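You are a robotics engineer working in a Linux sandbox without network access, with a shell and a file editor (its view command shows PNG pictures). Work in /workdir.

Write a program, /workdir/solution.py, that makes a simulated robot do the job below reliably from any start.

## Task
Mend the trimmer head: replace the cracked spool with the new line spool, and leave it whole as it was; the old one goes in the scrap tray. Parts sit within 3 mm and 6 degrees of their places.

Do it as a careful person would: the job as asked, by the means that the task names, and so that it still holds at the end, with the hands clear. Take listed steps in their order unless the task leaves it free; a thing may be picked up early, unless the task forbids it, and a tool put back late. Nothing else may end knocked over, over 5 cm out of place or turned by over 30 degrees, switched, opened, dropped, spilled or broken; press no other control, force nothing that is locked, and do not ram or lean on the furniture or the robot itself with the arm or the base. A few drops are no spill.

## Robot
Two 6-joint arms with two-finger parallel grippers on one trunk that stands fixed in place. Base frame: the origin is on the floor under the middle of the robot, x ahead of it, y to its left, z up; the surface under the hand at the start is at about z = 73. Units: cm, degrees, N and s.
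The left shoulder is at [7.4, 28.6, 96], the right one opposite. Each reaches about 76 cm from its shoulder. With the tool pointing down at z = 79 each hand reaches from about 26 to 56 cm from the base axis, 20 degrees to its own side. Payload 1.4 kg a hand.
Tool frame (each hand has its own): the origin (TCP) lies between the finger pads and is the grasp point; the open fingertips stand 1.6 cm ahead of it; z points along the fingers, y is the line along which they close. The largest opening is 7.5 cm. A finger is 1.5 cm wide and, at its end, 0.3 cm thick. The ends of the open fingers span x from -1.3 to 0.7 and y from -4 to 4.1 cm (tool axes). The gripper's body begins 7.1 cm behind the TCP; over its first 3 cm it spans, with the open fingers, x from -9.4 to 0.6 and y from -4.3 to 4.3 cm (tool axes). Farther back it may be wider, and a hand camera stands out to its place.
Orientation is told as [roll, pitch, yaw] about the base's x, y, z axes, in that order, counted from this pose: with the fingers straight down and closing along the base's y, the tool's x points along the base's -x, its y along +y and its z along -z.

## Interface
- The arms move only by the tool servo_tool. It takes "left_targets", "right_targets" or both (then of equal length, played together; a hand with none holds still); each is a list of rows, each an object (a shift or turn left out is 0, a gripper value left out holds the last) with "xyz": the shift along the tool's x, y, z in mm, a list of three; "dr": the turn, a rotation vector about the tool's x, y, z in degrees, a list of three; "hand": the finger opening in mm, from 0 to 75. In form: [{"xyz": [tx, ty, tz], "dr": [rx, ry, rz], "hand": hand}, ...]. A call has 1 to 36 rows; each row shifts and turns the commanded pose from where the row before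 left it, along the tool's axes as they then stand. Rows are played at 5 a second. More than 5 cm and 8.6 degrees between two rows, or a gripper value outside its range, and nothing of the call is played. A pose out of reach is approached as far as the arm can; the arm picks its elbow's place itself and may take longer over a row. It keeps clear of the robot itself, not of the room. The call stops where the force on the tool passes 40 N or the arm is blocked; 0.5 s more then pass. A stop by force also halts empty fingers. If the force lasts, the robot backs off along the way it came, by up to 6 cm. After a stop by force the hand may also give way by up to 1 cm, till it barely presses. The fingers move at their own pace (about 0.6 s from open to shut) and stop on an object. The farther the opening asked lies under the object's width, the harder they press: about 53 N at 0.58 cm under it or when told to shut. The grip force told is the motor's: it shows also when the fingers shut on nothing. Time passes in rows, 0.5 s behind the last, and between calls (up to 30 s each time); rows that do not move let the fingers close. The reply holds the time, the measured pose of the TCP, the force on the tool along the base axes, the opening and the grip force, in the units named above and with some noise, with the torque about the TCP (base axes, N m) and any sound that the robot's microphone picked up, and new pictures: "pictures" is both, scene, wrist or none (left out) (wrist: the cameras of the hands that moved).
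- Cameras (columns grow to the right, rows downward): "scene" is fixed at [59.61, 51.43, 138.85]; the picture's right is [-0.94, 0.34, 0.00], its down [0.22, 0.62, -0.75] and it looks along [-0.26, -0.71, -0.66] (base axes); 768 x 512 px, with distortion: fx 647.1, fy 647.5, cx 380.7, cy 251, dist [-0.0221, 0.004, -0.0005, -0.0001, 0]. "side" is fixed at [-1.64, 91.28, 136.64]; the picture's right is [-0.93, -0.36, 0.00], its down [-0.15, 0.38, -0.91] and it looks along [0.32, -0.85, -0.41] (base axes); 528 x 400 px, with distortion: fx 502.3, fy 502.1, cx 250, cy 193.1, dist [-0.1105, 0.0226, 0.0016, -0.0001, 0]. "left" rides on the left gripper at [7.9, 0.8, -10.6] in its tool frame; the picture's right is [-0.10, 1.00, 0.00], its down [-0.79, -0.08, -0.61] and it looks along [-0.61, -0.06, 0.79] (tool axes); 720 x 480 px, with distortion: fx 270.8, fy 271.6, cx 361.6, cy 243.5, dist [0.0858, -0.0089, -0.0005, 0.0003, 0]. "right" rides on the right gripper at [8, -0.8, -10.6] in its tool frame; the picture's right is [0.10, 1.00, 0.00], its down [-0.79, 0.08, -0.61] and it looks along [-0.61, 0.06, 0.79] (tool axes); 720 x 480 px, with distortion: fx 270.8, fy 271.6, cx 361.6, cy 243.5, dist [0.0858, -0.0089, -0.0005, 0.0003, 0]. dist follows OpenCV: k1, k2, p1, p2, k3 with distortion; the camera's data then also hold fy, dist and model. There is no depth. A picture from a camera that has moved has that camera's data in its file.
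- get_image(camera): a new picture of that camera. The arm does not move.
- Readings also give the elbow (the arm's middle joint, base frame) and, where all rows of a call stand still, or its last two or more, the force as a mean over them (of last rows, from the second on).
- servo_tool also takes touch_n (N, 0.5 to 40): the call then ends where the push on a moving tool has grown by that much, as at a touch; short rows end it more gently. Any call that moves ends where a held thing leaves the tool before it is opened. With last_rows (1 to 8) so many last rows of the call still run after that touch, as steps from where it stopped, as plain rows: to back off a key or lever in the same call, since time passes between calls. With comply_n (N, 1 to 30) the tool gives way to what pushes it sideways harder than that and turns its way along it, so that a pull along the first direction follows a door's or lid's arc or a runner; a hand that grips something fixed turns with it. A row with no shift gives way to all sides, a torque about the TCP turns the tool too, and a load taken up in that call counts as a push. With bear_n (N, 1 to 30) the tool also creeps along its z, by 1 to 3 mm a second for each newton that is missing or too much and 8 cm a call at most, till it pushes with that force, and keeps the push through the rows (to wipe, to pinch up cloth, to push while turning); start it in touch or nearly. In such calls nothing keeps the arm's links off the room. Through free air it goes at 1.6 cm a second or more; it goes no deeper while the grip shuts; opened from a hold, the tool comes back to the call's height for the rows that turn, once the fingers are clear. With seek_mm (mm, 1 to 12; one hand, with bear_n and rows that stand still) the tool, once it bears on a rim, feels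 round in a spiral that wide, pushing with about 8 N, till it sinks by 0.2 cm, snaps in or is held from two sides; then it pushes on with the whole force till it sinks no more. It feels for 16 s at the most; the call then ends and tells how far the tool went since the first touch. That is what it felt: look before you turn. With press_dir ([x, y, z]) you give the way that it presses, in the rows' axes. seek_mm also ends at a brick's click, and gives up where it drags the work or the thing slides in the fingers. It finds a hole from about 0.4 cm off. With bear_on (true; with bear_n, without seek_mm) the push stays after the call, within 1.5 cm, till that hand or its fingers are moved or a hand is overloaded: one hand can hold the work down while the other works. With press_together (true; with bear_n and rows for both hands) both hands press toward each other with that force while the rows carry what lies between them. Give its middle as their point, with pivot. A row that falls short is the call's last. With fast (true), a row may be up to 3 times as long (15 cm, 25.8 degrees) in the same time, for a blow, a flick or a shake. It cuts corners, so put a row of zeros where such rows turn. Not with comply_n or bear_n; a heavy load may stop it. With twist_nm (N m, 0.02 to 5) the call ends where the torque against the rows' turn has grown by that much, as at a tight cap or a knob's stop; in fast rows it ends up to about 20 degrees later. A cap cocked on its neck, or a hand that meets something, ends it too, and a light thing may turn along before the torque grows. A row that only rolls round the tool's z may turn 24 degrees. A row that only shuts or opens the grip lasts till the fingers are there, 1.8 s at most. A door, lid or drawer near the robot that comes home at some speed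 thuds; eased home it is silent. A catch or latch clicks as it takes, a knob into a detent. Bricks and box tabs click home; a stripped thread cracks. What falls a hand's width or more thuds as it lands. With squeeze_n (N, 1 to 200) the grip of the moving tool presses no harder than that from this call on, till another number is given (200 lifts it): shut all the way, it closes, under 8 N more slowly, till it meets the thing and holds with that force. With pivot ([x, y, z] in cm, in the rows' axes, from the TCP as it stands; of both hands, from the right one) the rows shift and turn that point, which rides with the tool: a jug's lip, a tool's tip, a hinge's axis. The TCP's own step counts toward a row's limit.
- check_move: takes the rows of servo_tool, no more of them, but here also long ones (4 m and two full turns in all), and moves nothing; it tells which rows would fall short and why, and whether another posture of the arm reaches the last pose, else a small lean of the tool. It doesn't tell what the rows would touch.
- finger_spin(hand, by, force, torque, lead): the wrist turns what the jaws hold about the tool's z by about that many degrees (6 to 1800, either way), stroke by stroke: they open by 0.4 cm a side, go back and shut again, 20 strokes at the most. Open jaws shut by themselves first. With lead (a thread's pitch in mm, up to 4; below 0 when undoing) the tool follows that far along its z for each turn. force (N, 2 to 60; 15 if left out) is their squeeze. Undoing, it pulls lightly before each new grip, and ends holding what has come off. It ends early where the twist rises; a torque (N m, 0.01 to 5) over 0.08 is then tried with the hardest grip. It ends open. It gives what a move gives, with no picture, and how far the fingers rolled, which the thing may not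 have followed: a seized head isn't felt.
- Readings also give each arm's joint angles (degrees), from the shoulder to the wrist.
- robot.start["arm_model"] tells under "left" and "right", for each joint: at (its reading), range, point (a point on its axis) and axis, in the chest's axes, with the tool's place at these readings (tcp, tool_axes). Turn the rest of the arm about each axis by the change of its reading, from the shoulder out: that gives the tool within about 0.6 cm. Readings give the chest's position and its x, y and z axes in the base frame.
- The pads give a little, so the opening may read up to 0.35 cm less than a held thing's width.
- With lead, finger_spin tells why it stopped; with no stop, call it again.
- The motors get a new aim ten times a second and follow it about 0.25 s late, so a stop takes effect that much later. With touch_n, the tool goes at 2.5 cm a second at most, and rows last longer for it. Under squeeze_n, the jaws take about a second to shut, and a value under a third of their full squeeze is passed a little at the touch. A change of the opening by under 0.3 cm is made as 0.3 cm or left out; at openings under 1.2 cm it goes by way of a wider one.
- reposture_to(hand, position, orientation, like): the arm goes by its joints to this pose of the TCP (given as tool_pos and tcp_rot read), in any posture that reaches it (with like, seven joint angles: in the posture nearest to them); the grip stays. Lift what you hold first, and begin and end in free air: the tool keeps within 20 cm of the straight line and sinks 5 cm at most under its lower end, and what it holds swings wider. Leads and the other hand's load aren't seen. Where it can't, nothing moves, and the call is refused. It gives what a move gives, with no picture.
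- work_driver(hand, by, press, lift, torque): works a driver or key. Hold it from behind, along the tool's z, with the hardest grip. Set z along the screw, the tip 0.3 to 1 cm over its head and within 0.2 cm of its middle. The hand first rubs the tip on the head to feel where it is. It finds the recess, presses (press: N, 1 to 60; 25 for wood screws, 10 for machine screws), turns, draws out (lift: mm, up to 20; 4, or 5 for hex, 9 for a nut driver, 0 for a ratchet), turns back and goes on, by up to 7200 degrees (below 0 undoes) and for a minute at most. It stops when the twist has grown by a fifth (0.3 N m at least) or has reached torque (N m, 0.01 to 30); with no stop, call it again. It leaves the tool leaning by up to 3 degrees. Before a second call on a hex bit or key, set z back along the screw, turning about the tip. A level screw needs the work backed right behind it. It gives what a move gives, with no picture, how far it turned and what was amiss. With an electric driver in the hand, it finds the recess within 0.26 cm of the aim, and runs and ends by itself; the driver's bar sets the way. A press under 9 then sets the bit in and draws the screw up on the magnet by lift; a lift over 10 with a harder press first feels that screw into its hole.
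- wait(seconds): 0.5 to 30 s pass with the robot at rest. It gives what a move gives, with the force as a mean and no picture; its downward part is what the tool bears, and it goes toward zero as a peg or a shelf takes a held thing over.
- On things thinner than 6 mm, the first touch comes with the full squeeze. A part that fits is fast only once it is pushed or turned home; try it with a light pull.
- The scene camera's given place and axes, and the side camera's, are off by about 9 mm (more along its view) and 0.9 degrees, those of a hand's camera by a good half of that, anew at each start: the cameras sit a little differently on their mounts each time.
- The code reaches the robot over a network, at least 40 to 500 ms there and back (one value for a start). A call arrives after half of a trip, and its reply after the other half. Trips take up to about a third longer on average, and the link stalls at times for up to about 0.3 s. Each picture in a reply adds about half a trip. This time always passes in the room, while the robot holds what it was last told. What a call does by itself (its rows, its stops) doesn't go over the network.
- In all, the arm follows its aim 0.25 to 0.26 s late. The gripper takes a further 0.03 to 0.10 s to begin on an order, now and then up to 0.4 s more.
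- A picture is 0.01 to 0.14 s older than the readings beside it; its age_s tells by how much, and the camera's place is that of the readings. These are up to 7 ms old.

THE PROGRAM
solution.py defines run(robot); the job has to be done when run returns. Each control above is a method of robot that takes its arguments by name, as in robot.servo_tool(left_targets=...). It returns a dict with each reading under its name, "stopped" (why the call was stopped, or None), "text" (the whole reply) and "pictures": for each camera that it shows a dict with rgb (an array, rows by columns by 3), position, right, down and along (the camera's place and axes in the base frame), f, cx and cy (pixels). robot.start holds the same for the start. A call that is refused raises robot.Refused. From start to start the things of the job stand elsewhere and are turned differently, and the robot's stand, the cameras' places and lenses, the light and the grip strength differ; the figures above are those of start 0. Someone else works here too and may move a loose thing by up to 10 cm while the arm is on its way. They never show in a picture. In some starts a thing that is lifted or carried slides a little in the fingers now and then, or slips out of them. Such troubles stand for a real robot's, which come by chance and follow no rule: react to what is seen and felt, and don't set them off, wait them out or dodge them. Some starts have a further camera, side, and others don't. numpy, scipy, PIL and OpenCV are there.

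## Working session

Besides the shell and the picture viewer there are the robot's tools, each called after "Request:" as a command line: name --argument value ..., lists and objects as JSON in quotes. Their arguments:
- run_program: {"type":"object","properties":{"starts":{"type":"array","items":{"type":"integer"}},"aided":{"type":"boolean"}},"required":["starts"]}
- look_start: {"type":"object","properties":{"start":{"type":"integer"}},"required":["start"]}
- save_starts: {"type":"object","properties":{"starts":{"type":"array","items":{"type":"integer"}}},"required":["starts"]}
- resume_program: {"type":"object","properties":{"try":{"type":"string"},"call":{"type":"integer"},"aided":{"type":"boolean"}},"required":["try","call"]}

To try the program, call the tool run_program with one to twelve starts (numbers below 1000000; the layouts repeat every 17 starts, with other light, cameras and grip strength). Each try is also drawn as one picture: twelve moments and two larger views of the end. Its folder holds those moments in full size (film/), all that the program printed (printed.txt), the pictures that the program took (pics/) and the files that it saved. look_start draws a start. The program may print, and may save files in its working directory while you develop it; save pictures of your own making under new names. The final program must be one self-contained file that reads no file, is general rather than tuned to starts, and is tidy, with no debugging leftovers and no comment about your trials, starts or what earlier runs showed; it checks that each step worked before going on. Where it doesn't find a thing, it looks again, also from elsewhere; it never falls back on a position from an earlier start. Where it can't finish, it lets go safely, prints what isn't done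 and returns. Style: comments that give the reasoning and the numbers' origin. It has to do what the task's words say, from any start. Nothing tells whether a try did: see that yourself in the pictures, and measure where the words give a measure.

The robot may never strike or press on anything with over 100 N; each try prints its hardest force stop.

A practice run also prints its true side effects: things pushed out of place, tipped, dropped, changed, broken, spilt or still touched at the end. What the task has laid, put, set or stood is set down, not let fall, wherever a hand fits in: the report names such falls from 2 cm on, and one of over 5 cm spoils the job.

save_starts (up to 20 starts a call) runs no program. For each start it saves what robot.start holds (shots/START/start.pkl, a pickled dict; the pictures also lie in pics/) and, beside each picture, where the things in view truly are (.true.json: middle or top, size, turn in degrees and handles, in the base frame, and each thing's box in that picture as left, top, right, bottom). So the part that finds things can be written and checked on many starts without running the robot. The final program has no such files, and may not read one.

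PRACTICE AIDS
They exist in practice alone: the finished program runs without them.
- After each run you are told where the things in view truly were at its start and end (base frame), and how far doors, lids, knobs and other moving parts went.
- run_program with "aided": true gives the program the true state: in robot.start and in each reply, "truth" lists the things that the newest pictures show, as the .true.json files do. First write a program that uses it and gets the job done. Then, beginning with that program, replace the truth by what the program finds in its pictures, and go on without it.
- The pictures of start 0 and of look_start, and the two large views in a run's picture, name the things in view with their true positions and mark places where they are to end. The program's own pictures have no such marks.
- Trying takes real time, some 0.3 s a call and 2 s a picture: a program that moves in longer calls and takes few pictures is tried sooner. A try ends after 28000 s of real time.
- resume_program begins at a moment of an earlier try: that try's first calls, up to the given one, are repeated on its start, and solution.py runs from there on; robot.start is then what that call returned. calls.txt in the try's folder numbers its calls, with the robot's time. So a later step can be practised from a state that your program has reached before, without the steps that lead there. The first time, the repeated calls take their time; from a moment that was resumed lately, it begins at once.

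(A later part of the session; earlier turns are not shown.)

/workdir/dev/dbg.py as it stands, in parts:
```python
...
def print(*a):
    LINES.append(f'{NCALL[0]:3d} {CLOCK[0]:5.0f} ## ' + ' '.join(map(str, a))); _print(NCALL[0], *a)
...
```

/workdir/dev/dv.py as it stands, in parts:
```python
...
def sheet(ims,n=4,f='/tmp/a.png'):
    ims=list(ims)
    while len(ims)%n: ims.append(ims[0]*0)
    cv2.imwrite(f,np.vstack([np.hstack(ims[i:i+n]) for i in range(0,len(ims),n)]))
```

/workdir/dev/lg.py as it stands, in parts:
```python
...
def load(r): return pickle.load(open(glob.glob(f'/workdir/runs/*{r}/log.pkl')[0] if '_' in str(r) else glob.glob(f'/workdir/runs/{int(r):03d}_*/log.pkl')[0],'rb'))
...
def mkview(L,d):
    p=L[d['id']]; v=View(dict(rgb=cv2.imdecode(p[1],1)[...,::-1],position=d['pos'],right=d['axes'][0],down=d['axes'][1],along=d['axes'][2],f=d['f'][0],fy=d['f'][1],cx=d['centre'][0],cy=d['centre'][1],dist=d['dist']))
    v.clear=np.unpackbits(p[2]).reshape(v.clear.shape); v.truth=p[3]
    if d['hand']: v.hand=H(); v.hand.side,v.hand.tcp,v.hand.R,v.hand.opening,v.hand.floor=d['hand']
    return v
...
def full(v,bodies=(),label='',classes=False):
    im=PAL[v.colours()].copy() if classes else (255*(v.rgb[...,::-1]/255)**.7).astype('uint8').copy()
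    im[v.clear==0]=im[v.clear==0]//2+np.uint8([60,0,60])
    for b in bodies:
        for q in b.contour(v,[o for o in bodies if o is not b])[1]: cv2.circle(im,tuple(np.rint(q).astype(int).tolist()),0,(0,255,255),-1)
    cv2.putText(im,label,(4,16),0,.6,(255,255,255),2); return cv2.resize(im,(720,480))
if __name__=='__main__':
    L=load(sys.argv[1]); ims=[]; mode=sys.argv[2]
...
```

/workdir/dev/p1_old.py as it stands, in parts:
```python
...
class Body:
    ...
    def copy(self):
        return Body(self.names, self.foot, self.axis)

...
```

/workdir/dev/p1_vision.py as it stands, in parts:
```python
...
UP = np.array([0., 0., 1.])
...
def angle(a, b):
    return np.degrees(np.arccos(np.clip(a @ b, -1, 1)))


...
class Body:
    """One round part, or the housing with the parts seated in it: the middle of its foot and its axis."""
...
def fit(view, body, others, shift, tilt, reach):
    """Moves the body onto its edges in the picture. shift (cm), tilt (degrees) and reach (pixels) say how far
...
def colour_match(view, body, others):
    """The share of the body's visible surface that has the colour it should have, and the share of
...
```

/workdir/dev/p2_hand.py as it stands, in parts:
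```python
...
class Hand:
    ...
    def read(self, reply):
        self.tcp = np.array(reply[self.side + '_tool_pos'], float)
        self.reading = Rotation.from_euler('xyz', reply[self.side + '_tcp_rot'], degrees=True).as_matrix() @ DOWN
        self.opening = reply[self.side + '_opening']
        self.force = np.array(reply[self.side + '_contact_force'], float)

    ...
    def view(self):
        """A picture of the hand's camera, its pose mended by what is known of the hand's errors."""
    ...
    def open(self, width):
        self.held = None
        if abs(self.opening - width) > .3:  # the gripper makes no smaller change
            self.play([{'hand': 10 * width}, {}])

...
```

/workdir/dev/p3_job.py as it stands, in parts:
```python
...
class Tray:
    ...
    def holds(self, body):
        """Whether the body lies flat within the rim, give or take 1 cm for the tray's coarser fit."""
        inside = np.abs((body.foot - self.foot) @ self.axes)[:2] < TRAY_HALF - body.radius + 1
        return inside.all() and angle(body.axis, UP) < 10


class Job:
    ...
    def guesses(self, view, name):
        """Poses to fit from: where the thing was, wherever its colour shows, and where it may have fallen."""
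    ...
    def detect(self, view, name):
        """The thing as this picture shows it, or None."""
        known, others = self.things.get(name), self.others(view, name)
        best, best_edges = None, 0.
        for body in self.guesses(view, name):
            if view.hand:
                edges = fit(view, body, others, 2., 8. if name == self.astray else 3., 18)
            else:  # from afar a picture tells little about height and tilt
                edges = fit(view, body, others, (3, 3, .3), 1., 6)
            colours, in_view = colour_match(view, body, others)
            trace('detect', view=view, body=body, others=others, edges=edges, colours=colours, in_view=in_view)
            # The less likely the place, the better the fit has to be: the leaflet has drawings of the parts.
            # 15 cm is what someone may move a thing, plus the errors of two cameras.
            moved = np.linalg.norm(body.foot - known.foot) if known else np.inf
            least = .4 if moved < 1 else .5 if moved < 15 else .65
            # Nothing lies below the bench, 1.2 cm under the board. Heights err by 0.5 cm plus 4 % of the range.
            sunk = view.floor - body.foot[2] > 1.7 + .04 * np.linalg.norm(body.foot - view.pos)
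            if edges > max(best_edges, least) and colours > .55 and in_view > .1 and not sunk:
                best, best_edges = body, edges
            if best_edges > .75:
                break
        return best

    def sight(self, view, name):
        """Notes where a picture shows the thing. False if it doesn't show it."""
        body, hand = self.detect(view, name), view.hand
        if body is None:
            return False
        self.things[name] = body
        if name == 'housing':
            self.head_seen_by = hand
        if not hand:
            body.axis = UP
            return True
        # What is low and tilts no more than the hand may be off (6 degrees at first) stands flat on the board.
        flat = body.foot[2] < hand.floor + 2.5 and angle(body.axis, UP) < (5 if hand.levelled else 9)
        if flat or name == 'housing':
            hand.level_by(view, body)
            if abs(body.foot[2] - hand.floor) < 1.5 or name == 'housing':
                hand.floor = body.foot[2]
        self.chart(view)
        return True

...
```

```bash
cd /workdir/runs/; grep -v detect 036_start300/trace.txt | cut -c1-220 | head -80
```

```text
  5     0 lookout tcp [25.78 27.01 97.06] rpy [-0.  5. 10.] middle [24.64 21.2  73.92] cost -8.45
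  8    10 tray #7 0.3 [ 47.1  -11.05] -40 None
  8    10 tray #8 0.42 [24.6  21.35] -74 None
  8    10 tray #10 0.51 [22.35 -6.1 ] -46 None
  8    10 tray #12 0.99 [12.45 49.25] -46 None
  8    10 grip cover left [ -0.  -5. -40.] 4.41
 15    24 near [-0.04 -0.02  0.98] F [ 0.5 -0.2  0.5]
 17    27 closed cover [23.41 20.56 82.65] 5.67 F [0.  0.3 0.1]
 18    30 !! pop  [] [23.38, 20.46, 85.58]
 20    31 held #27 left cover 1 [23.36 20.4  84.91] tilt 0.46 e 0.6 c  v  
 20    31 place 4.79 board [41.    2.   74.09] 0
 23    36 held #32 left cover 1 [41.19  2.01 89.75] tilt 1.93 e 0.78 c  v  
 26    45 down [-0.17  0.04  0.18] True F [ 1.1 -1.2  0.5]
 30    50 grip knob left [  0.   5. -40.] 2.41
 38    61 near [ 0.03 -0.    0.96] F [-0.7 -0.3  1. ]
 40    65 closed knob [23.33 20.72 82.26] 4.71 F [0.5 0.  0.1]
 43    68 held #56 left knob 1 [23.32 20.71 82.68] tilt 0.32 e 0.96 c  v  
 43    68 place 2.21 board [37.   28.   73.84] 0
 45    71 held #60 left knob 1 [37.09 27.88 82.91] tilt 1.01 e 0.86 c  v  
 48    79 down [ 0.04  0.03 -0.1 ] True F [0.  0.1 1.1]
 52    84 grip cracked spool left [  0.  15. -20.] 9.59
 61    95 near [ 0.   -0.02  0.95] F [0.2 0.1 1.1]
 63    99 closed cracked spool [23.37 20.67 81.45] 3.1 F [0.1 0.1 1.8]
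 66   102 held #85 left cracked spool 1 [23.41 20.59 81.54] tilt 1.84 e 0.86 c  v  
 66   102 place 8.37 tray [11.77 50.68 74.6 ] 90
 67   102 lookout tcp [21.84 42.21 93.72] rpy [ 0.09 16.71 10.15] middle [12.45 49.25 77.  ] cost -5.07
 70   108 held #90 left cracked spool 1 [21.67 42.07 89.41] tilt 1.17 e 0.88 c  v  
 70   108 tray #91 0.74 [12.   49.25] -42 None
 70   108 place 8.8 tray [11.22 50.63 74.21] 90
 72   113 held #95 left cracked spool 1 [11.93 53.19 89.74] tilt 0.92 e 0.76 c  v  
 72   113 tray #96 0.84 [11.55 50.15] -46 None
 72   113 place 5.66 tray [10.87 51.58 74.21] 90
 75   124 down [-0.03 -0.04  0.21] True F [ 0.6  1.3 -0.3]
 79   128 tray #106 0.88 [11.55 50.15] -42 None
 79   128 grip new spool left [ 0. 10.  0.] 1.8
 86   143 near [-0.01 -0.06  0.96] F [-3.5  1.2  0.9]
 88   147 closed new spool [37.85 14.75 78.2 ] 3.13 F [-0.6  0.6  2.1]
 91   151 held #121 left new spool 1 [37.66 14.65 81.56] tilt 0.52 e 0.97 c  v  
 91   151 place 0.84 housing [23.21 20.74 77.23] -30
 93   153 held #125 left new spool 1 [23.17 20.66 82.01] tilt 1.83 e 0.78 c  v  
 93   153 align [0.01 0.02 4.71] 1.19
 95   155 held #129 left new spool 1 [23.22 20.69 81.66] tilt 0.53 e 0.83 c  v  
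 95   155 align [-0.03  0.03  4.37] 0.6
 97   158 entry [0.01 0.03 3.46] 0.27 F [-0.5  0.3  0.3]
 99   162 held #135 left new spool 1 [23.16 20.67 77.49] tilt 0.76 e 0.77 c  v  
 99   162 seat [-0.1   0.01  0.21] 0.76 F [-0.7  0.8 -1.3]
103   167 settle off [-0.01  0.02  0.27] tilt 1.11
103   167 grip knob left [  0.  10. -30.] 1.73
111   178 near [-0.03  0.08  0.88] F [ 2.7 -1.3 -1.4]
113   183 closed knob [37.09 28.06 76.38] 4.71 F [-0.9  0.2 -0.2]
116   186 held #158 left knob 1 [37.07 28.1  81.58] tilt 0.25 e 0.88 c  v  
116   186 place 0.66 housing [23.26 20.68 79.63] 0
119   190 held #163 left knob 1 [23.34 20.89 83.04] tilt 0.68 e 0.88 c  v  
119   190 align [0.1  0.2  3.32] 0.2
121   192 held #167 left knob 1 [23.18 20.67 82.94] tilt 0.4 e 0.87 c  v  
121   192 align [-0.01  0.02  3.25] 0.6
123   195 entry [-0.07 -0.04  2.29] 0.17 F [ 0.2 -1.2  0.6]
125   198 held #173 left knob 1 [23.18 20.65 79.79] tilt 0.76 e 0.92 c  v  
125   198 seat [-0.02  0.    0.1 ] 0.76 F [-0.2  0.   0.6]
129   203 settle off [-0.04 -0.03  0.2 ] tilt 0.79
129   203 grip cover left [ 0. 10. 40.] 8.22
136   217 near [ 0.01 -0.05  1.03] F [-1.1  1.8  1.3]
138   221 closed cover [41.12  2.2  77.49] 5.7 F [ 3.4 -1.2  2.3]
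141   225 held #204 left cover 1 [41.13  2.16 81.95] tilt 1.46 e 0.93 c  v  
141   225 place 3.21 housing [23.22 20.66 79.23] 0
144   230 held #209 left cover 1 [23.23 20.58 89.46] tilt 0.45 e 0.89 c  v  
144   230 align [0.16 0.05 9.11] 3.23
146   233 held #213 left cover 1 [22.85 20.46 84.64] tilt 0.64 e 0.84 c  v  
146   233 align [-0.55 -0.16  4.87] 1.62
148   234 held #217 left cover 1 [23.48 20.8  83.87] tilt 0.32 e 0.8 c  v  
148   234 align [-0.19 -0.04  4.28] 1.01
150   238 entry [ 0.09 -0.01  3.45] 0.26 F [ 0.2 -0.3  1.4]
153   243 held #224 left cover 1 [23.64 20.86 79.63] tilt 0.18 e 0.97 c  v  
153   243 seat [-0.07 -0.01  0.03] 0.18 F [1.  0.9 2. ]
157   248 settle off [0.06 0.02 0.13] tilt 0.41
157   248 grip cover left [  0.   0. -40.] 0.08
164   258 near [-0.08  0.01  0.97] F [ 0.  -0.2  1. ]
166   261 !! snap stopped in row 5 (left hand): the force on the tool changed by as much as was asked; the c [] [23.27, 20.46, 82.46]
166   261 pressed [23.27 20.46 82.46] [-0.6  0.7  5.5]
169   267 pull rise 0 pull 12.0 opening 5.74
```

```bash
cd /workdir/runs/035_start304; sed -n 50,82p calls.txt | tr '\n' ';'; python - <<'E'
import cv2,numpy as np,json
ims=[]
for n in ['064_right','070_left','073_left','082_left','083_left','086_left']:
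    im=cv2.imread(f'pics/{n}.png'); j=json.load(open(f'pics/{n}.json')); print(n,j['position'])
    cv2.putText(im,n,(4,18),0,.7,(255,255,255),2); ims.append(im)
cv2.imwrite('/tmp/a.png',np.vstack([np.hstack(ims[i:i+2]) for i in (0,2,4)]))
E
```

```text
50 74.6 s servo_tool;51 76.7 s servo_tool;52 77.9 s servo_tool;53 78.0 s get_image;54 81.8 s servo_tool;55 87.6 s servo_tool;56 88.8 s servo_tool;57 88.8 s get_image;58 90.3 s servo_tool;59 91.5 s servo_tool;60 91.6 s get_image;61 95.0 s servo_tool;62 96.1 s servo_tool;63 97.5 s servo_tool;64 99.9 s servo_tool;65 102.0 s servo_tool;66 103.0 s servo_tool;67 103.1 s get_image;68 103.5 s get_image;69 104.5 s servo_tool;70 106.9 s servo_tool;71 107.0 s get_image;72 110.7 s servo_tool;73 110.8 s get_image;74 114.1 s servo_tool;75 115.5 s servo_tool;76 120.2 s servo_tool;77 121.4 s servo_tool;78 123.6 s servo_tool;79 124.6 s servo_tool;80 124.6 s get_image;81 128.8 s get_image;82 132.5 s servo_tool;064_right [35.32, -32.54, 91.52]
070_left [34.81, 7.96, 94.67]
073_left [36.55, 6.81, 92.2]
082_left [36.57, 6.81, 93.25]
083_left [36.57, 6.81, 93.26]
086_left [28.46, 21.2, 96.87]
```

View /tmp/a.png

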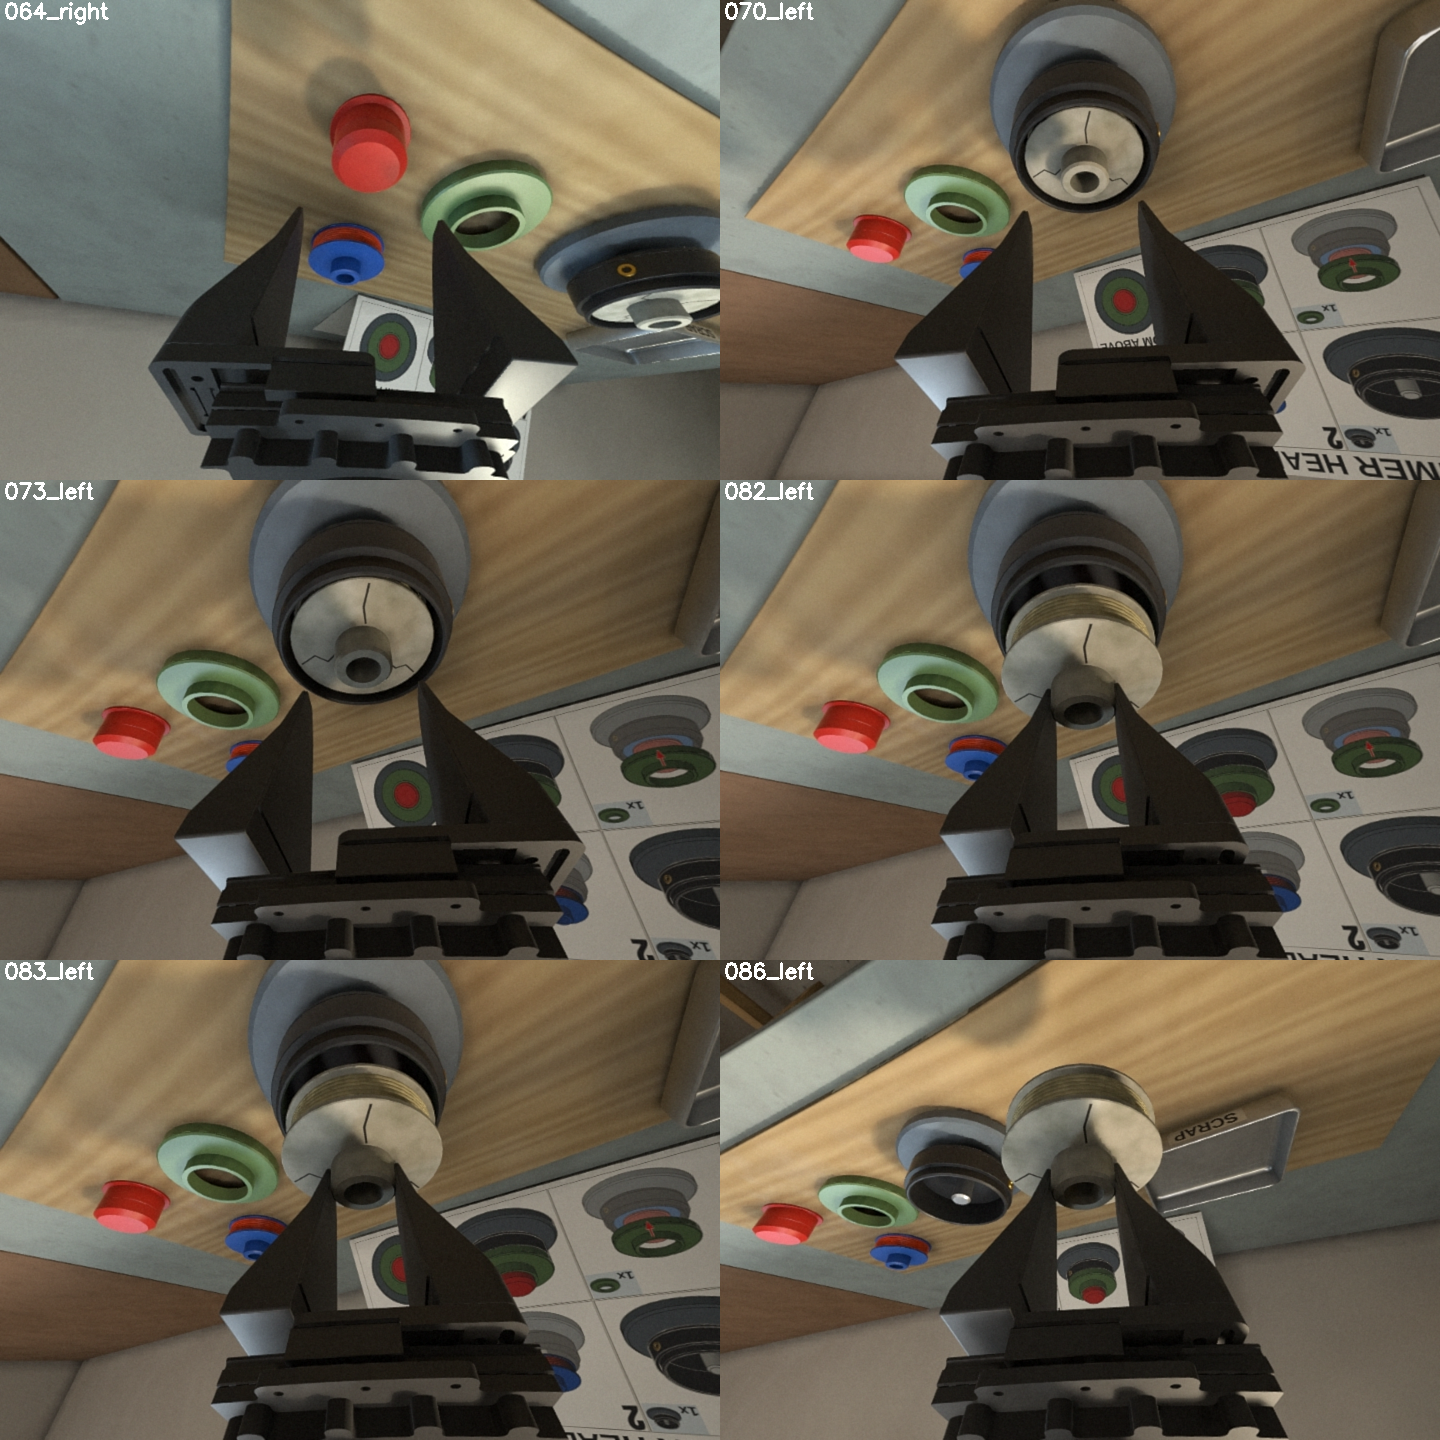

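```bash
cd /workdir/runs/035_start304; python - <<'E'
import cv2,numpy as np,json
ims=[]
for n in ['089_left','097_left','098_left','101_left']:
    im=cv2.imread(f'pics/{n}.png'); j=json.load(open(f'pics/{n}.json')); print(n,j['position'],j['along'])
    cv2.putText(im,n,(4,18),0,.7,(255,255,255),2); ims.append(im)
cv2.imwrite('/tmp/a.png',np.vstack([np.hstack(ims[i:i+2]) for i in (0,2)]))
E
grep -v detect ../036_start304/trace.txt | cut -c1-200 | sed -n 20,45p
```

```text
089_left [44.26, 27.35, 93.89] [0.8074, -0.2099, -0.5513]
097_left [46.61, 28.21, 90.98] [0.7977, -0.216, -0.5631]
098_left [46.62, 28.21, 91.01] [0.7983, -0.2161, -0.5622]
101_left [27.64, 12.35, 107.93] [0.4145, -0.4584, -0.7862]
 48    73 down [ 0.21 -0.06 -0.27] True F [2.1 0.3 1. ]
 52    78 grip cracked spool left [  0. -20. -30.] 7.71
 61    95 near [-0.09  0.19  0.98] F [0.6 0.1 0.4]
 63    99 closed cracked spool [45.67  0.58 81.82] 3.1 F [-4.3  2.2  1.3]
 66   102 held #94 left cracked spool 1 [46.    0.38 81.58] tilt 1.6 e 0.74 c  v  
 66   102 place 2.41 tray [55.2  28.55 74.6 ] 20
 67   102 lookout tcp [38.51 16.44 89.14] rpy [  0.36 -18.1  -20.3 ] middle [55.2  28.55 77.  ] cost -9.29
 70   106 held #99 left cracked spool 1 [39.27 16.41 85.06] tilt 0.67 e 0.68 c  v  
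 70   106 tray #100 0.85 [57.45 24.5 ] -90 None
 70   106 place 3.77 tray [57.45 24.5  74.54] 20
 72   110 held #104 left cracked spool 1 [54.86 24.84 82.4 ] tilt 0.44 e 0.58 c  v  
 72   110 held #105 left cracked spool 1 [54.86 24.84 82.41] tilt 0.46 e 0.59 c  v  
 72   110 held #106 left cracked spool 1 [54.86 24.84 82.41] tilt 0.53 e 0.57 c  v  
 72   110 held #107 left cracked spool 1 [54.87 24.58 81.89] tilt 1.22 e 0.29 c  v  
 72   110 held #108 left cracked spool 1 [54.86 24.83 82.4 ] tilt 0.47 e 0.58 c  v  
 72   110 held #109 left cracked spool 1 [54.86 24.84 82.41] tilt 0.48 e 0.57 c  v  
 72   110 held #110 left cracked spool 1 [56.03 24.62 79.67] tilt 2.66 e 0.25 c  v  
 72   110 tray #111 0.98 [57.45 25.4 ] -92 None
 72   110 place 3.76 tray [57.45 25.4  74.54] 20
 75   119 down [-0.11  0.12  0.23] True F [-5.5  0.3 -0.8]
 79   124 tray #161 0.73 [57.   25.85] -88 None
 79   124 grip new spool right [  0. -20.  10.] 9.19
 88   144 near [-0.   -0.11  1.1 ] F [ 0.4 -0.8  1.3]
 90   148 closed new spool [ 57.92 -24.35  78.14] 3.08 F [2.4 0.4 4.8]
 93   151 held #178 right new spool 1 [ 57.92 -24.32  81.06] tilt 0.37 e 0.92 c  v  
 93   151 place 3.03 housing [46.08  0.36 77.56] 20
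```

View /tmp/a.png

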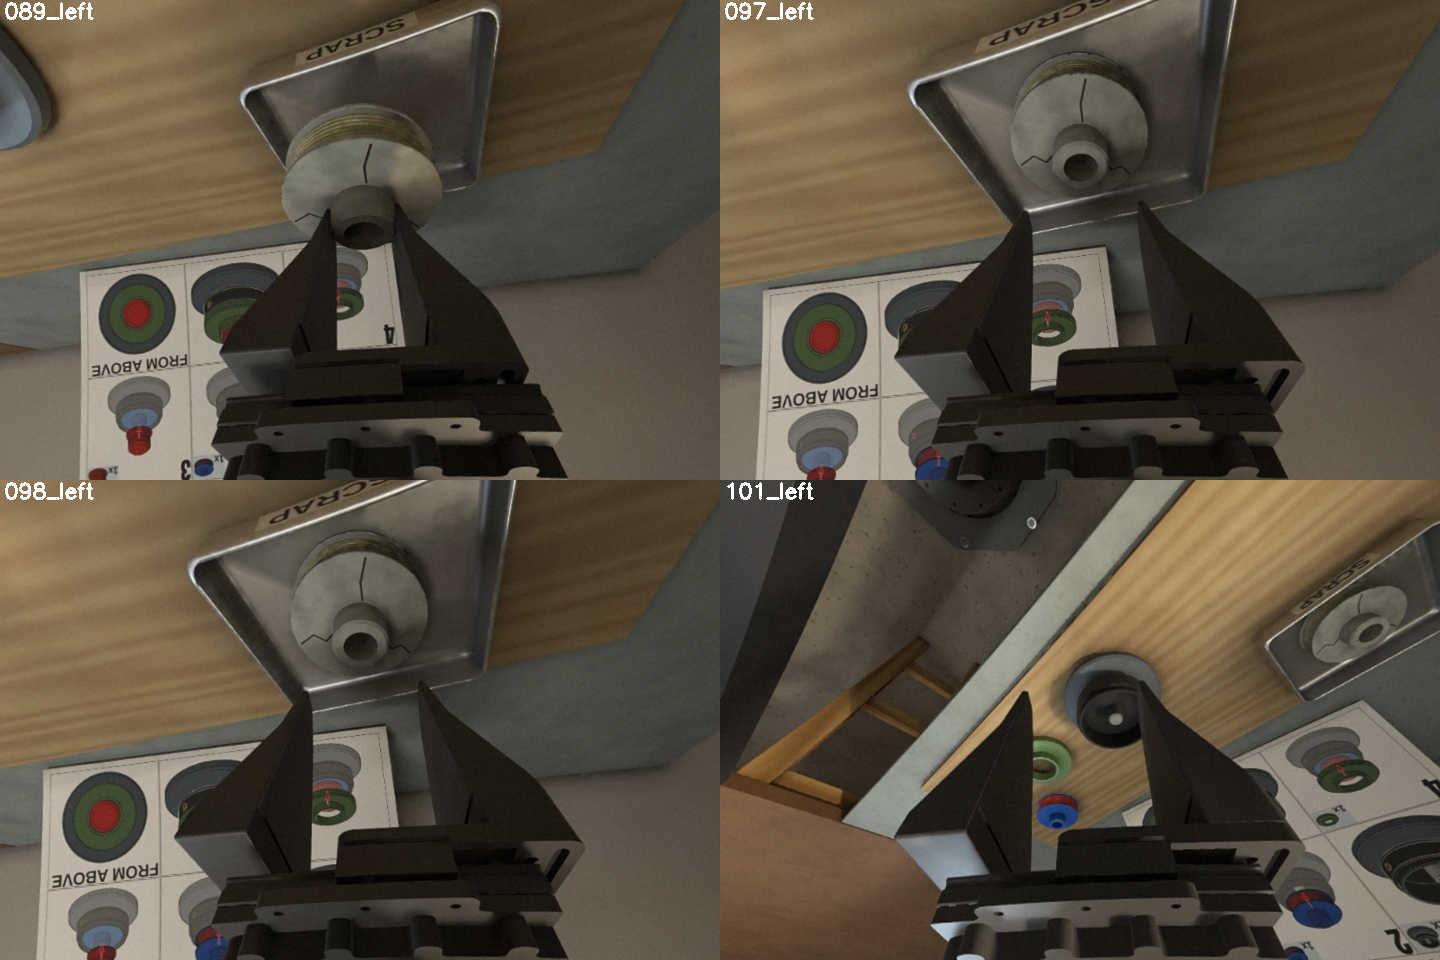

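```bash
cd /workdir/runs/; grep -E "^ 79 " 036_start304/trace.txt | cut -c1-200; cat /workdir/dev/dbg.py; cat /workdir/dev/dv.py
```

```text
 79   124 detect #120 left cracked spool 1 [57.59 25.48 74.61] tilt 3.39 e 0.67 c 0.87 v 1.0 
 79   124 detect #121 left cracked spool 1 [46.08  0.36 77.56] tilt 0.0 e 0.0 c 0.0 v 0.0 
 79   124 detect #122 left cracked spool 1 [70.32 -1.16 75.89] tilt 3.85 e 0.55 c 1.0 v 0.11 
 79   124 detect #123 left cracked spool 1 [68.13  5.12 76.41] tilt 5.03 e 0.26 c 0.98 v 0.38 
 79   124 detect #124 left cracked spool 1 [67.67 12.76 75.7 ] tilt 9.03 e 0.29 c 0.92 v 0.23 
 79   124 detect #125 left cracked spool 1 [47.48  0.36 80.59] tilt 0.0 e 0.0 c 0.0 v 0.0 
 79   124 detect #126 left cracked spool 1 [67.55  0.87 76.46] tilt 23.51 e 0.47 c 1.0 v 0.2 
 79   124 detect #127 left cracked spool 1 [67.05  8.95 76.5 ] tilt 30.52 e 0.68 c 1.0 v 0.22 
 79   124 detect #128 left cracked spool 1 [47.07  1.35 80.59] tilt 0.0 e 0.0 c 0.0 v 0.0 
 79   124 detect #129 left cracked spool 1 [67.25  0.25 77.55] tilt 24.52 e 0.55 c 1.0 v 0.12 
 79   124 detect #130 left cracked spool 1 [65.09  9.09 77.05] tilt 28.54 e 0.29 c 0.92 v 0.52 
 79   124 detect #131 left cracked spool 1 [46.08  1.76 80.59] tilt 0.0 e 0.0 c 0.0 v 0.0 
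 79   124 detect #132 left cracked spool 1 [67.99  0.6  76.98] tilt 24.53 e 0.34 c 1.0 v 0.29 
 79   124 detect #133 left cracked spool 1 [66.28 10.42 77.03] tilt 19.37 e 0.25 c 0.92 v 0.38 
 79   124 detect #134 left cracked spool 1 [45.09  1.35 80.59] tilt 0.0 e 0.0 c 0.0 v 0.0 
 79   124 detect #135 left cracked spool 1 [66.22 -0.71 78.41] tilt 19.72 e 0.26 c 0.91 v 0.16 
 79   124 detect #136 left cracked spool 1 [67.22  8.4  76.15] tilt 19.35 e 0.15 c 0.76 v 0.51 
 79   124 detect #137 left cracked spool 1 [44.68  0.36 80.59] tilt 0.0 e 0.0 c 0.0 v 0.0 
 79   124 detect #138 left cracked spool 1 [66.5  -0.25 77.99] tilt 25.12 e 0.2 c 0.81 v 0.21 
 79   124 detect #139 left cracked spool 1 [66.24  8.31 76.97] tilt 19.9 e 0.11 c 0.74 v 0.53 
 79   124 detect #140 left cracked spool 1 [45.09 -0.63 80.59] tilt 0.0 e 0.0 c 0.0 v 0.0 
 79   124 detect #141 left cracked spool 1 [66.33 -0.14 77.86] tilt 24.99 e 0.2 c 0.8 v 0.15 
 79   124 detect #142 left cracked spool 1 [64.95  8.64 78.12] tilt 18.89 e 0.15 c 0.82 v 0.46 
 79   124 detect #143 left cracked spool 1 [46.08 -1.04 80.59] tilt 0.0 e 0.0 c 0.0 v 0.0 
 79   124 detect #144 left cracked spool 1 [66.89  0.49 77.56] tilt 22.33 e 0.17 c 1.0 v 0.06 
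 79   124 detect #145 left cracked spool 1 [66.12  7.96 77.9 ] tilt 24.43 e 0.25 c 0.97 v 0.31 
 79   124 detect #146 left cracked spool 1 [47.07 -0.63 80.59] tilt 0.0 e 0.0 c 0.0 v 0.0 
 79   124 detect #147 left cracked spool 1 [68.99 -2.08 75.77] tilt 21.8 e 0.0 c 0.5 v 0.02 
 79   124 detect #148 left cracked spool 1 [67.53  9.36 76.43] tilt 25.63 e 0.29 c 1.0 v 0.33 
 79   124 detect #149 left cracked spool 1 [55.59 28.22 74.65] tilt 2.0 e 0.22 c 0.89 v 0.99 
 79   124 detect #150 left cracked spool 1 [58.46 26.2  73.83] tilt 3.05 e 0.23 c 0.83 v 1.0 
 79   124 detect #151 left cracked spool 1 [57.59 25.48 74.61] tilt 3.4 e 0.67 c 0.87 v 1.0 
 79   124 detect #152 left cracked spool 1 [57.6  25.47 74.6 ] tilt 3.56 e 0.69 c 0.88 v 1.0 
 79   124 detect #153 left cracked spool 1 [55.68 22.14 74.23] tilt 0.74 e 0.21 c 0.88 v 1.0 
 79   124 detect #154 left cracked spool 1 [56.66 23.12 75.7 ] tilt 2.84 e 0.17 c 0.9 v 1.0 
 79   124 detect #155 left cracked spool 1 [57.58 25.49 74.61] tilt 3.17 e 0.66 c 0.87 v 1.0 
 79   124 detect #156 left cracked spool 1 [58.52 25.41 73.71] tilt 8.47 e 0.36 c 0.89 v 1.0 
 79   124 detect #157 left cracked spool 1 [57.36 25.88 75.32] tilt 1.18 e 0.33 c 0.85 v 1.0 
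 79   124 detect #158 left cracked spool 1 [55.5  25.16 76.87] tilt 2.3 e 0.26 c 0.91 v 1.0 
 79   124 detect #159 left cracked spool 1 [57.34 25.54 75.45] tilt 3.51 e 0.31 c 0.87 v 1.0 
 79   124 detect #160 left cracked spool 1 [57.58 25.48 74.61] tilt 3.23 e 0.66 c 0.87 v 1.0 
 79   124 tray #161 0.73 [57.   25.85] -88 None
 79   124 grip new spool right [  0. -20.  10.] 9.19


# ======== practice wrapper (not part of the final program)
import pickle, traceback, time
np.set_printoptions(precision=2, suppress=True, linewidth=200)
TN = {'housing': 'trimmer head', 'cover': 'head cover', 'knob': 'bump knob', 'new spool': 'new line spool', 'cracked spool': 'cracked spool'}
LOG = []; TRUTH = {}; LINES = []; CLOCK = [0]; NCALL = [0]; _print = print
def print(*a):
    LINES.append(f'{NCALL[0]:3d} {CLOCK[0]:5.0f} ## ' + ' '.join(map(str, a))); _print(NCALL[0], *a)
def say(*a): LINES.append(f'{NCALL[0]:3d} {CLOCK[0]:5.0f} ' + ' '.join(str(round(float(x), 2)) if isinstance(x, (float, np.floating)) else str(x) for x in a))
def true_of(n):
    t = TRUTH.get(TN[n])
    return '' if not t else f"T{t['centre'][:2]} z{t['foot_top_z'][0]} t{t['tilt']}"
def pack(b): return (b.names, b.foot.copy(), b.axis.copy())
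def packv(v):
    if not hasattr(v, 'id'):
        v.id = len(LOG); LOG.append(('pic', cv2.imencode('.png', v.rgb[..., ::-1].astype('uint8'))[1], v.clear.astype(bool).tobytes() and np.packbits(v.clear), dict(TRUTH), NCALL[0]))
    return dict(id=v.id, pos=v.pos.copy(), axes=v.axes.copy(), f=v.f, centre=v.centre, dist=v.dist, hand=v.hand and (v.hand.side, v.hand.tcp.copy(), v.hand.R, v.hand.opening, v.hand.floor))
def trace(tag, **k):
    if tag in ('detect', 'held'):
        b = k['body']; v = k['view']
        LOG.append((tag, packv(v), pack(b), [pack(o) for o in k['others']], k['edges'], k.get('colours'), k.get('in_view')))
        say(tag, f'#{len(LOG)-1}', v.hand.side if v.hand else 'fixed', b.names[0], len(b.names), b.foot, 'tilt', angle(b.axis, UP), 'e', k['edges'], 'c', k.get('colours', ''), 'v', k.get('in_view', ''), true_of(b.names[0]))
    elif tag == 'tray':
        LOG.append((tag, packv(k['view']), k['score'], k['xy'], k['yaw'], [pack(o) for o in k.get('others', [])])); t = TRUTH.get('scrap tray')
        say(tag, f'#{len(LOG)-1}', k['score'], k['xy'], k['yaw'], t and (t['centre'], t['yaw']))
    elif tag == 'grip': say(tag, k['name'], k['hand'].side, Rotation.from_matrix(k['R'] @ DOWN).as_euler('xyz', degrees=True), k['cost'])
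    elif tag == 'place': say(tag, *k['best']); LOG.append(('wood', np.packbits(k['job'].wood), k['best']))
    elif tag == 'near': say(tag, k['hand'].tcp - k['tcp'], 'F', k['hand'].force)
    elif tag == 'closed': say(tag, k['name'], k['hand'].tcp, k['hand'].opening, 'F', k['hand'].force)
    elif tag == 'down': say(tag, k['hand'].carried().foot - k['foot'], k['borne'], 'F', k['hand'].force)
    elif tag == 'align':
        n = k['part'].names[0]; a, b = TRUTH.get(TN[n]), TRUTH.get('trimmer head')
        say(tag, k['part'].foot - k['seat'], angle(k['part'].axis, UP), *(('true', np.subtract(a['centre'], b['centre']) + [0, 0, 3.2 - SEAT[n] - k['part'].height / 2], a['tilt']) if a and b else ()))
    elif tag in ('entry', 'seat'): say(tag, k['hand'].carried().foot - k['seat'], angle(k['hand'].carried().axis, UP), 'F', k['hand'].force)
    elif tag == 'pressed': say(tag, k['hand'].tcp, k['hand'].force)
    else: say(tag, *[x for n, v in k.items() for x in (n, pack(v) if isinstance(v, Body) else v)])
class Proxy:
    def __init__(s, r): s.r = r; s.start = r.start; s.Refused = r.Refused; s.note(r.start)
    def note(s, o):
        for t in o.get('truth') or []:
            if 'centre' in t: TRUTH[t['name']] = t
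        CLOCK[0] = o.get('clock', CLOCK[0])
    def __getattr__(s, name):
        def call(**k):
            o = getattr(s.r, name)(**k); NCALL[0] += 1; s.note(o)
            if name != 'get_image':
                h = 'left' if 'left_targets' in k else 'right'
                LOG.append(('call', NCALL[0], k, {a: b for a, b in o.items() if a not in ('pictures', 'truth', 'text')}))
                if o.get('heard') or 'out of reach' in o['text'] or (o['stopped'] and 'as much' not in o['stopped']):
                    say('!!', o.get('heard'), (o['stopped'] or '')[:90], [v for a, v in o.items() if 'out of reach' in a], o[h + '_tool_pos'])
            return o
        return call
_run = run
def run(robot):
    try: _run(Proxy(robot))
    except Exception: print(traceback.format_exc()[-900:])
    finally:
        open('trace.txt', 'w').write('\n'.join(LINES) + '\n'); pickle.dump(LOG, open('log.pkl', 'wb'))
def overlay(view,bodies,size=450,label='',pad=12):
    pts=[b.contour(view,[o for o in bodies if o is not b]) for b in bodies]
    allp=np.vstack([p[1] for p in pts]+[view.project(bodies[0].foot)[None]]); lo=allp.min(0)-pad; w=(allp.max(0)+pad-lo).max(); s=size/w
    M=np.array([[s,0,-lo[0]*s],[0,s,-lo[1]*s]]); im=cv2.warpAffine((255*(view.rgb[...,::-1]/255)**.7).astype('uint8'),M,(size,size),flags=cv2.INTER_CUBIC)
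    for X,px,n,sd in pts:
        for q,k in zip((px-lo)*s,sd): cv2.circle(im,(int(round(q[0])),int(round(q[1]))),1,(0,255,255) if k[0]!=k[1] else (255,255,0),-1)
    cv2.putText(im,label,(4,16),0,.5,(255,255,255),1); return im
def sheet(ims,n=4,f='/tmp/a.png'):
    ims=list(ims)
    while len(ims)%n: ims.append(ims[0]*0)
    cv2.imwrite(f,np.vstack([np.hstack(ims[i:i+n]) for i in range(0,len(ims),n)]))
```

```bash
cd /workdir/dev; ls ../runs/036_start304/pics | grep json | tr '\n' ' ' | cut -c1-900; cat > /tmp/r304.py <<'E'
import sys,json; sys.argv=['x']
exec(open('/workdir/dev/lg.py').read().split("if __name__")[0])
def trace(tag,**k):
    if tag=='detect' and k['edges']>.45: print(k['body'].foot, round(angle(k['body'].axis,UP),1), round(k['edges'],2), round(k['colours'],2), round(k['in_view'],2))
exec(open('/workdir/dev/p2_hand.py').read()); exec(open('/workdir/dev/p3_job.py').read())
L=load('036_start304'); e=L[120]; v=mkview(L,e[1])
best=min(glob.glob('/workdir/runs/036_start304/pics/*left.json'),key=lambda f:np.abs(cv2.imread(f[:-4]+'png')[...,::-1]-v.rgb).mean())
raw=json.load(open(best)); new=json.load(open('/workdir/runs/035_start304/pics/097_left.json')); print(best)
A=np.array([raw[k] for k in('right','down','along')]); B=np.array([new[k] for k in('right','down','along')])
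T=v.axes.T@A
v.pos=v.pos+np.subtract(new['position'],raw['position']); v.axes=B@T.T
v.rgb=cv2.imread('/workdir/runs/035_start304/pics/097_left.png')[...,::-1].astype(np.float32); v.hand.held=None
job=Job.__new__(Job); job.things={o[0][0]:Body(*o) for o in e[3]}; job.astray='cracked spool'
job.things['cracked spool']=Body(['cracked spool'],[57.0,25.3,74.7]); job.tray=Tray([57.2,25.4],-92,74.14)
b=job.detect(v,'cracked spool'); print('->',b.foot,angle(b.axis,UP))
sheet([full(v,[b],'fail'),full(v,[b],'fail',True)],2)
E
python /tmp/r304.py
```

```text
000_left.json 000_right.json 000_scene.json 000_side.json 001_left.json 002_right.json 003_scene.json 004_side.json 005_right.json 009_right.json 012_right.json 015_right.json 024_right.json 027_right.json 036_right.json 040_right.json 044_right.json 052_right.json 055_right.json 063_right.json 069_left.json 072_left.json 081_left.json 082_left.json 086_left.json 088_left.json 097_left.json 102_right.json 106_right.json 114_right.json 115_right.json 117_right.json 120_right.json 122_right.json 127_right.json 130_right.json 134_right.json 137_right.json 142_right.json 145_right.json 153_right.json 156_right.json 159_right.json 164_right.json 169_right.json 171_right.json 174_right.json 182_right.json 185_right.json 187_right.json 193_right.json 197_right.json 200_right.json 204_right.json 217_right.json 
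/workdir/runs/036_start304/pics/097_left.json
[57.32 25.35 74.54] 3.2 0.68 0.88 1.0
[67.45 -0.97 76.44] 25.6 0.6 1.0 0.18
[67.68 -0.26 76.35] 19.9 0.57 1.0 0.26
[66.79 -2.71 77.55] 24.7 0.55 1.0 0.12
[66.85 -0.88 77.48] 24.3 0.5 1.0 0.18
[68.18  0.66 76.28] 18.4 0.49 1.0 0.22
[57.32 25.35 74.54] 3.2 0.67 0.88 1.0
[57.32 25.35 74.52] 3.2 0.68 0.88 1.0
[57.21 25.39 74.59] 1.8 0.63 0.88 1.0
[57.36 25.39 74.55] 3.9 0.63 0.88 1.0
-> [57.32 25.35 74.52] 3.1971400779689776
```

View /tmp/a.png

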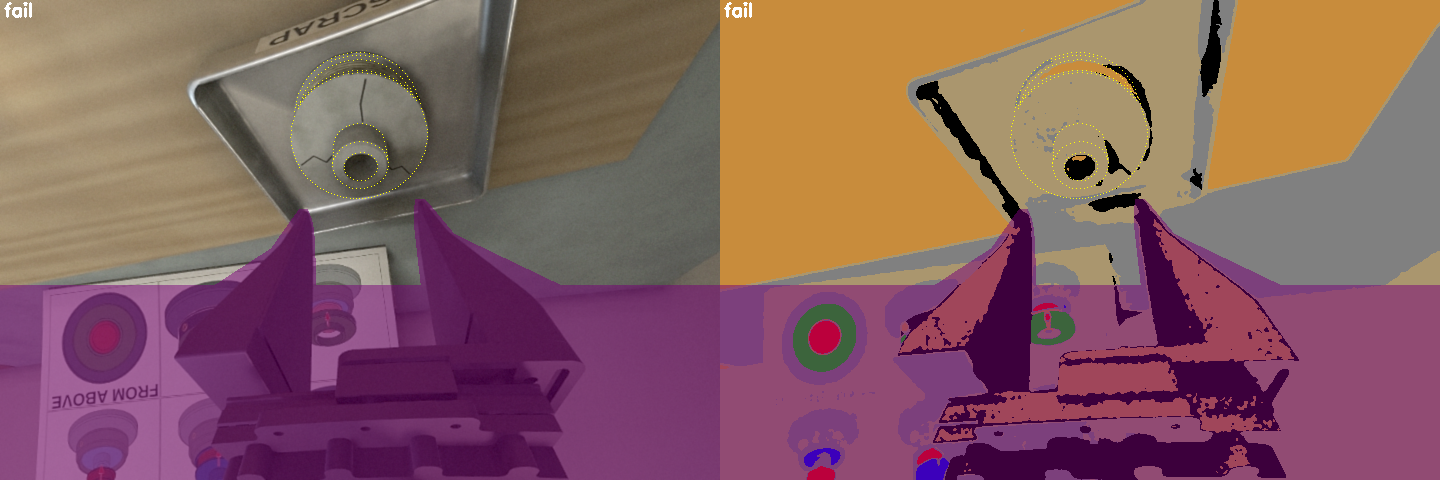

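```bash
cd /workdir/dev; cat > /tmp/r304b.py <<'E'
exec(open('/tmp/r304.py').read().split("b=job.detect")[0].replace("if tag=='detect' and k['edges']>.45","if 0"))
rng=np.random.default_rng(0); p0=v.pos.copy(); a0=v.axes.copy(); bad=0
for i in range(30):
    v.pos=p0+rng.normal(0,.2,3); v.axes=a0@Rotation.from_rotvec(rng.normal(0,.5,3),degrees=True).as_matrix()
    job.things['cracked spool']=Body(['cracked spool'],np.array([57.3,25.35,74.6])+v.pos-p0+rng.normal(0,.15,3))
    b=job.detect(v,'cracked spool'); ok=b is not None and job.tray.holds(b); bad+=not ok
    if not ok: print(i,b and (b.foot,angle(b.axis,UP)))
print('bad',bad)
E
time python /tmp/r304b.py
cat > /tmp/rank.py <<'E'
import sys; sys.argv=['x']
exec(open('/workdir/dev/lg.py').read().split("if __name__")[0])
import re
rows=[]
for f in sorted(glob.glob('/workdir/runs/0[23]*/trace.txt')):
    groups={}; 
    for l in open(f):
        m=re.match(r'\s*(\d+)\s+\d+ detect #(\d+) (\w+) (.*?) (\d) \[(.*?)\] tilt (\S+) e (\S+) c (\S+) v (\S+)',l)
        if m: groups.setdefault((m[1],m[3],m[4]),[]).append((np.array(m[6].split(),float),float(m[7]),float(m[8]),float(m[9]),float(m[10]),m[2]))
    for k,g in groups.items():
        ok=[x for x in g if x[2]>.4 and x[3]>.55 and x[4]>.1]
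        if not ok: continue
        w=max(ok,key=lambda x:x[2])
        if w[4]<.5 and w[2]>.5 and k[1]!='fixed' and np.linalg.norm(w[0]-g[0][0])>1: print(f[14:27],k,w[5],w[0],w[1:5],'first',g[0][0],g[0][2:5])
E
python /tmp/rank.py | cut -c1-230
```

```text
/workdir/runs/036_start304/pics/097_left.json
4 (array([66.56, -3.97, 75.9 ]), np.float64(32.47287179481219))
5 (array([68.3 , -4.58, 76.02]), np.float64(30.86207951045592))
7 (array([70.22, -4.21, 76.01]), np.float64(7.249321573455175))
27 (array([70.11, -3.06, 76.04]), np.float64(7.861198891473011))
28 (array([69.8 , -3.85, 76.03]), np.float64(8.542747277414088))
bad 5
025_start215/ ('84', 'left', 'new spool') 117 [47.36 13.54 74.06] (0.41, 1.0, 0.88, 0.4) first [38.35 15.23 73.99] (0.03, 0.0, 0.99)
026_start125/ ('4', 'left', 'new spool') 4 [ 50.19 -22.87  74.38] (0.21, 0.53, 0.8, 0.45) first [ 51.19 -23.99  73.09] (0.0, 0.81, 0.48)
026_start134/ ('4', 'left', 'new spool') 3 [ 56.61 -24.4   74.39] (0.13, 0.6, 0.72, 0.38) first [ 58.29 -26.12  72.55] (0.0, 0.7, 0.41)
027_start13/t ('50', 'right', 'new spool') 102 [ 47.04 -24.13  73.85] (0.82, 0.62, 0.91, 0.45) first [ 48.63 -25.85  74.15] (0.0, 0.88, 0.18)
027_start8/tr ('136', 'right', 'housing') 227 [39.52  1.76 74.29] (0.18, 0.75, 1.0, 0.49) first [39.65  2.48 72.77] (0.47, 1.0, 0.47)
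028_start4/tr ('26', 'right', 'cover') 49 [ 38.74 -21.82  71.18] (7.1, 0.61, 0.94, 0.49) first [ 36.05 -21.82  77.19] (0.22, 0.63, 1.0)
033_start181/ ('61', 'left', 'new spool') 152 [37.75 15.34 74.38] (0.14, 0.55, 0.71, 0.18) first [38.88 15.64 74.11] (0.0, 0.34, 0.1)
real	1m16.728s
user	2m22.894s
sys	0m3.272s
```

```bash
cd /workdir/dev; python - <<'E'
s=open('p3_job.py').read()
a=s.index("        best, best_edges = None, 0.\n        for body in self.guesses")
b=s.index("    def sight(self, view, name):")
new='''        best, best_margin = None, 0.
        for body in self.guesses(view, name):
            if view.hand:
                edges = fit(view, body, others, 2., 8. if name == self.astray else 3., 18)
            else:  # from afar a picture tells little about height and tilt
                edges = fit(view, body, others, (3, 3, .3), 1., 6)
            colours, in_view = colour_match(view, body, others)
            trace('detect', view=view, body=body, others=others, edges=edges, colours=colours, in_view=in_view)
            # The less likely the place, the better the fit has to be and the more of it has to show: the leaflet
            # has drawings of the parts, and a glimpse of an outline matches any straight edge.
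            # 15 cm is what someone may move a thing, plus the errors of two cameras.
            moved = np.linalg.norm(body.foot - known.foot) if known else np.inf
            least_edges, least_view = (.4, .1) if moved < 1 else (.5, .15) if moved < 15 else (.65, .35)
            # Nothing lies below the bench, 1.2 cm under the board. Heights err by 0.5 cm plus 4 % of the range.
            sunk = view.floor - body.foot[2] > 1.7 + .04 * np.linalg.norm(body.foot - view.pos)
            if edges - least_edges > best_margin and colours > .55 and in_view > least_view and not sunk:
                best, best_margin = body, edges - least_edges
                if edges > .75:
                    break
        return best

'''
open('p3_job.py','w').write(s[:a]+new+s[b:])
E
python /tmp/r304b.py; ls ../runs/036_start300/film
```

```text
/workdir/runs/036_start304/pics/097_left.json
bad 0
00_0s.png
01_18s.png
02_36s.png
03_58s.png
04_79s.png
05_95s.png
06_116s.png
07_144s.png
08_172s.png
09_211s.png
10_252s.png
11_280s.png
```

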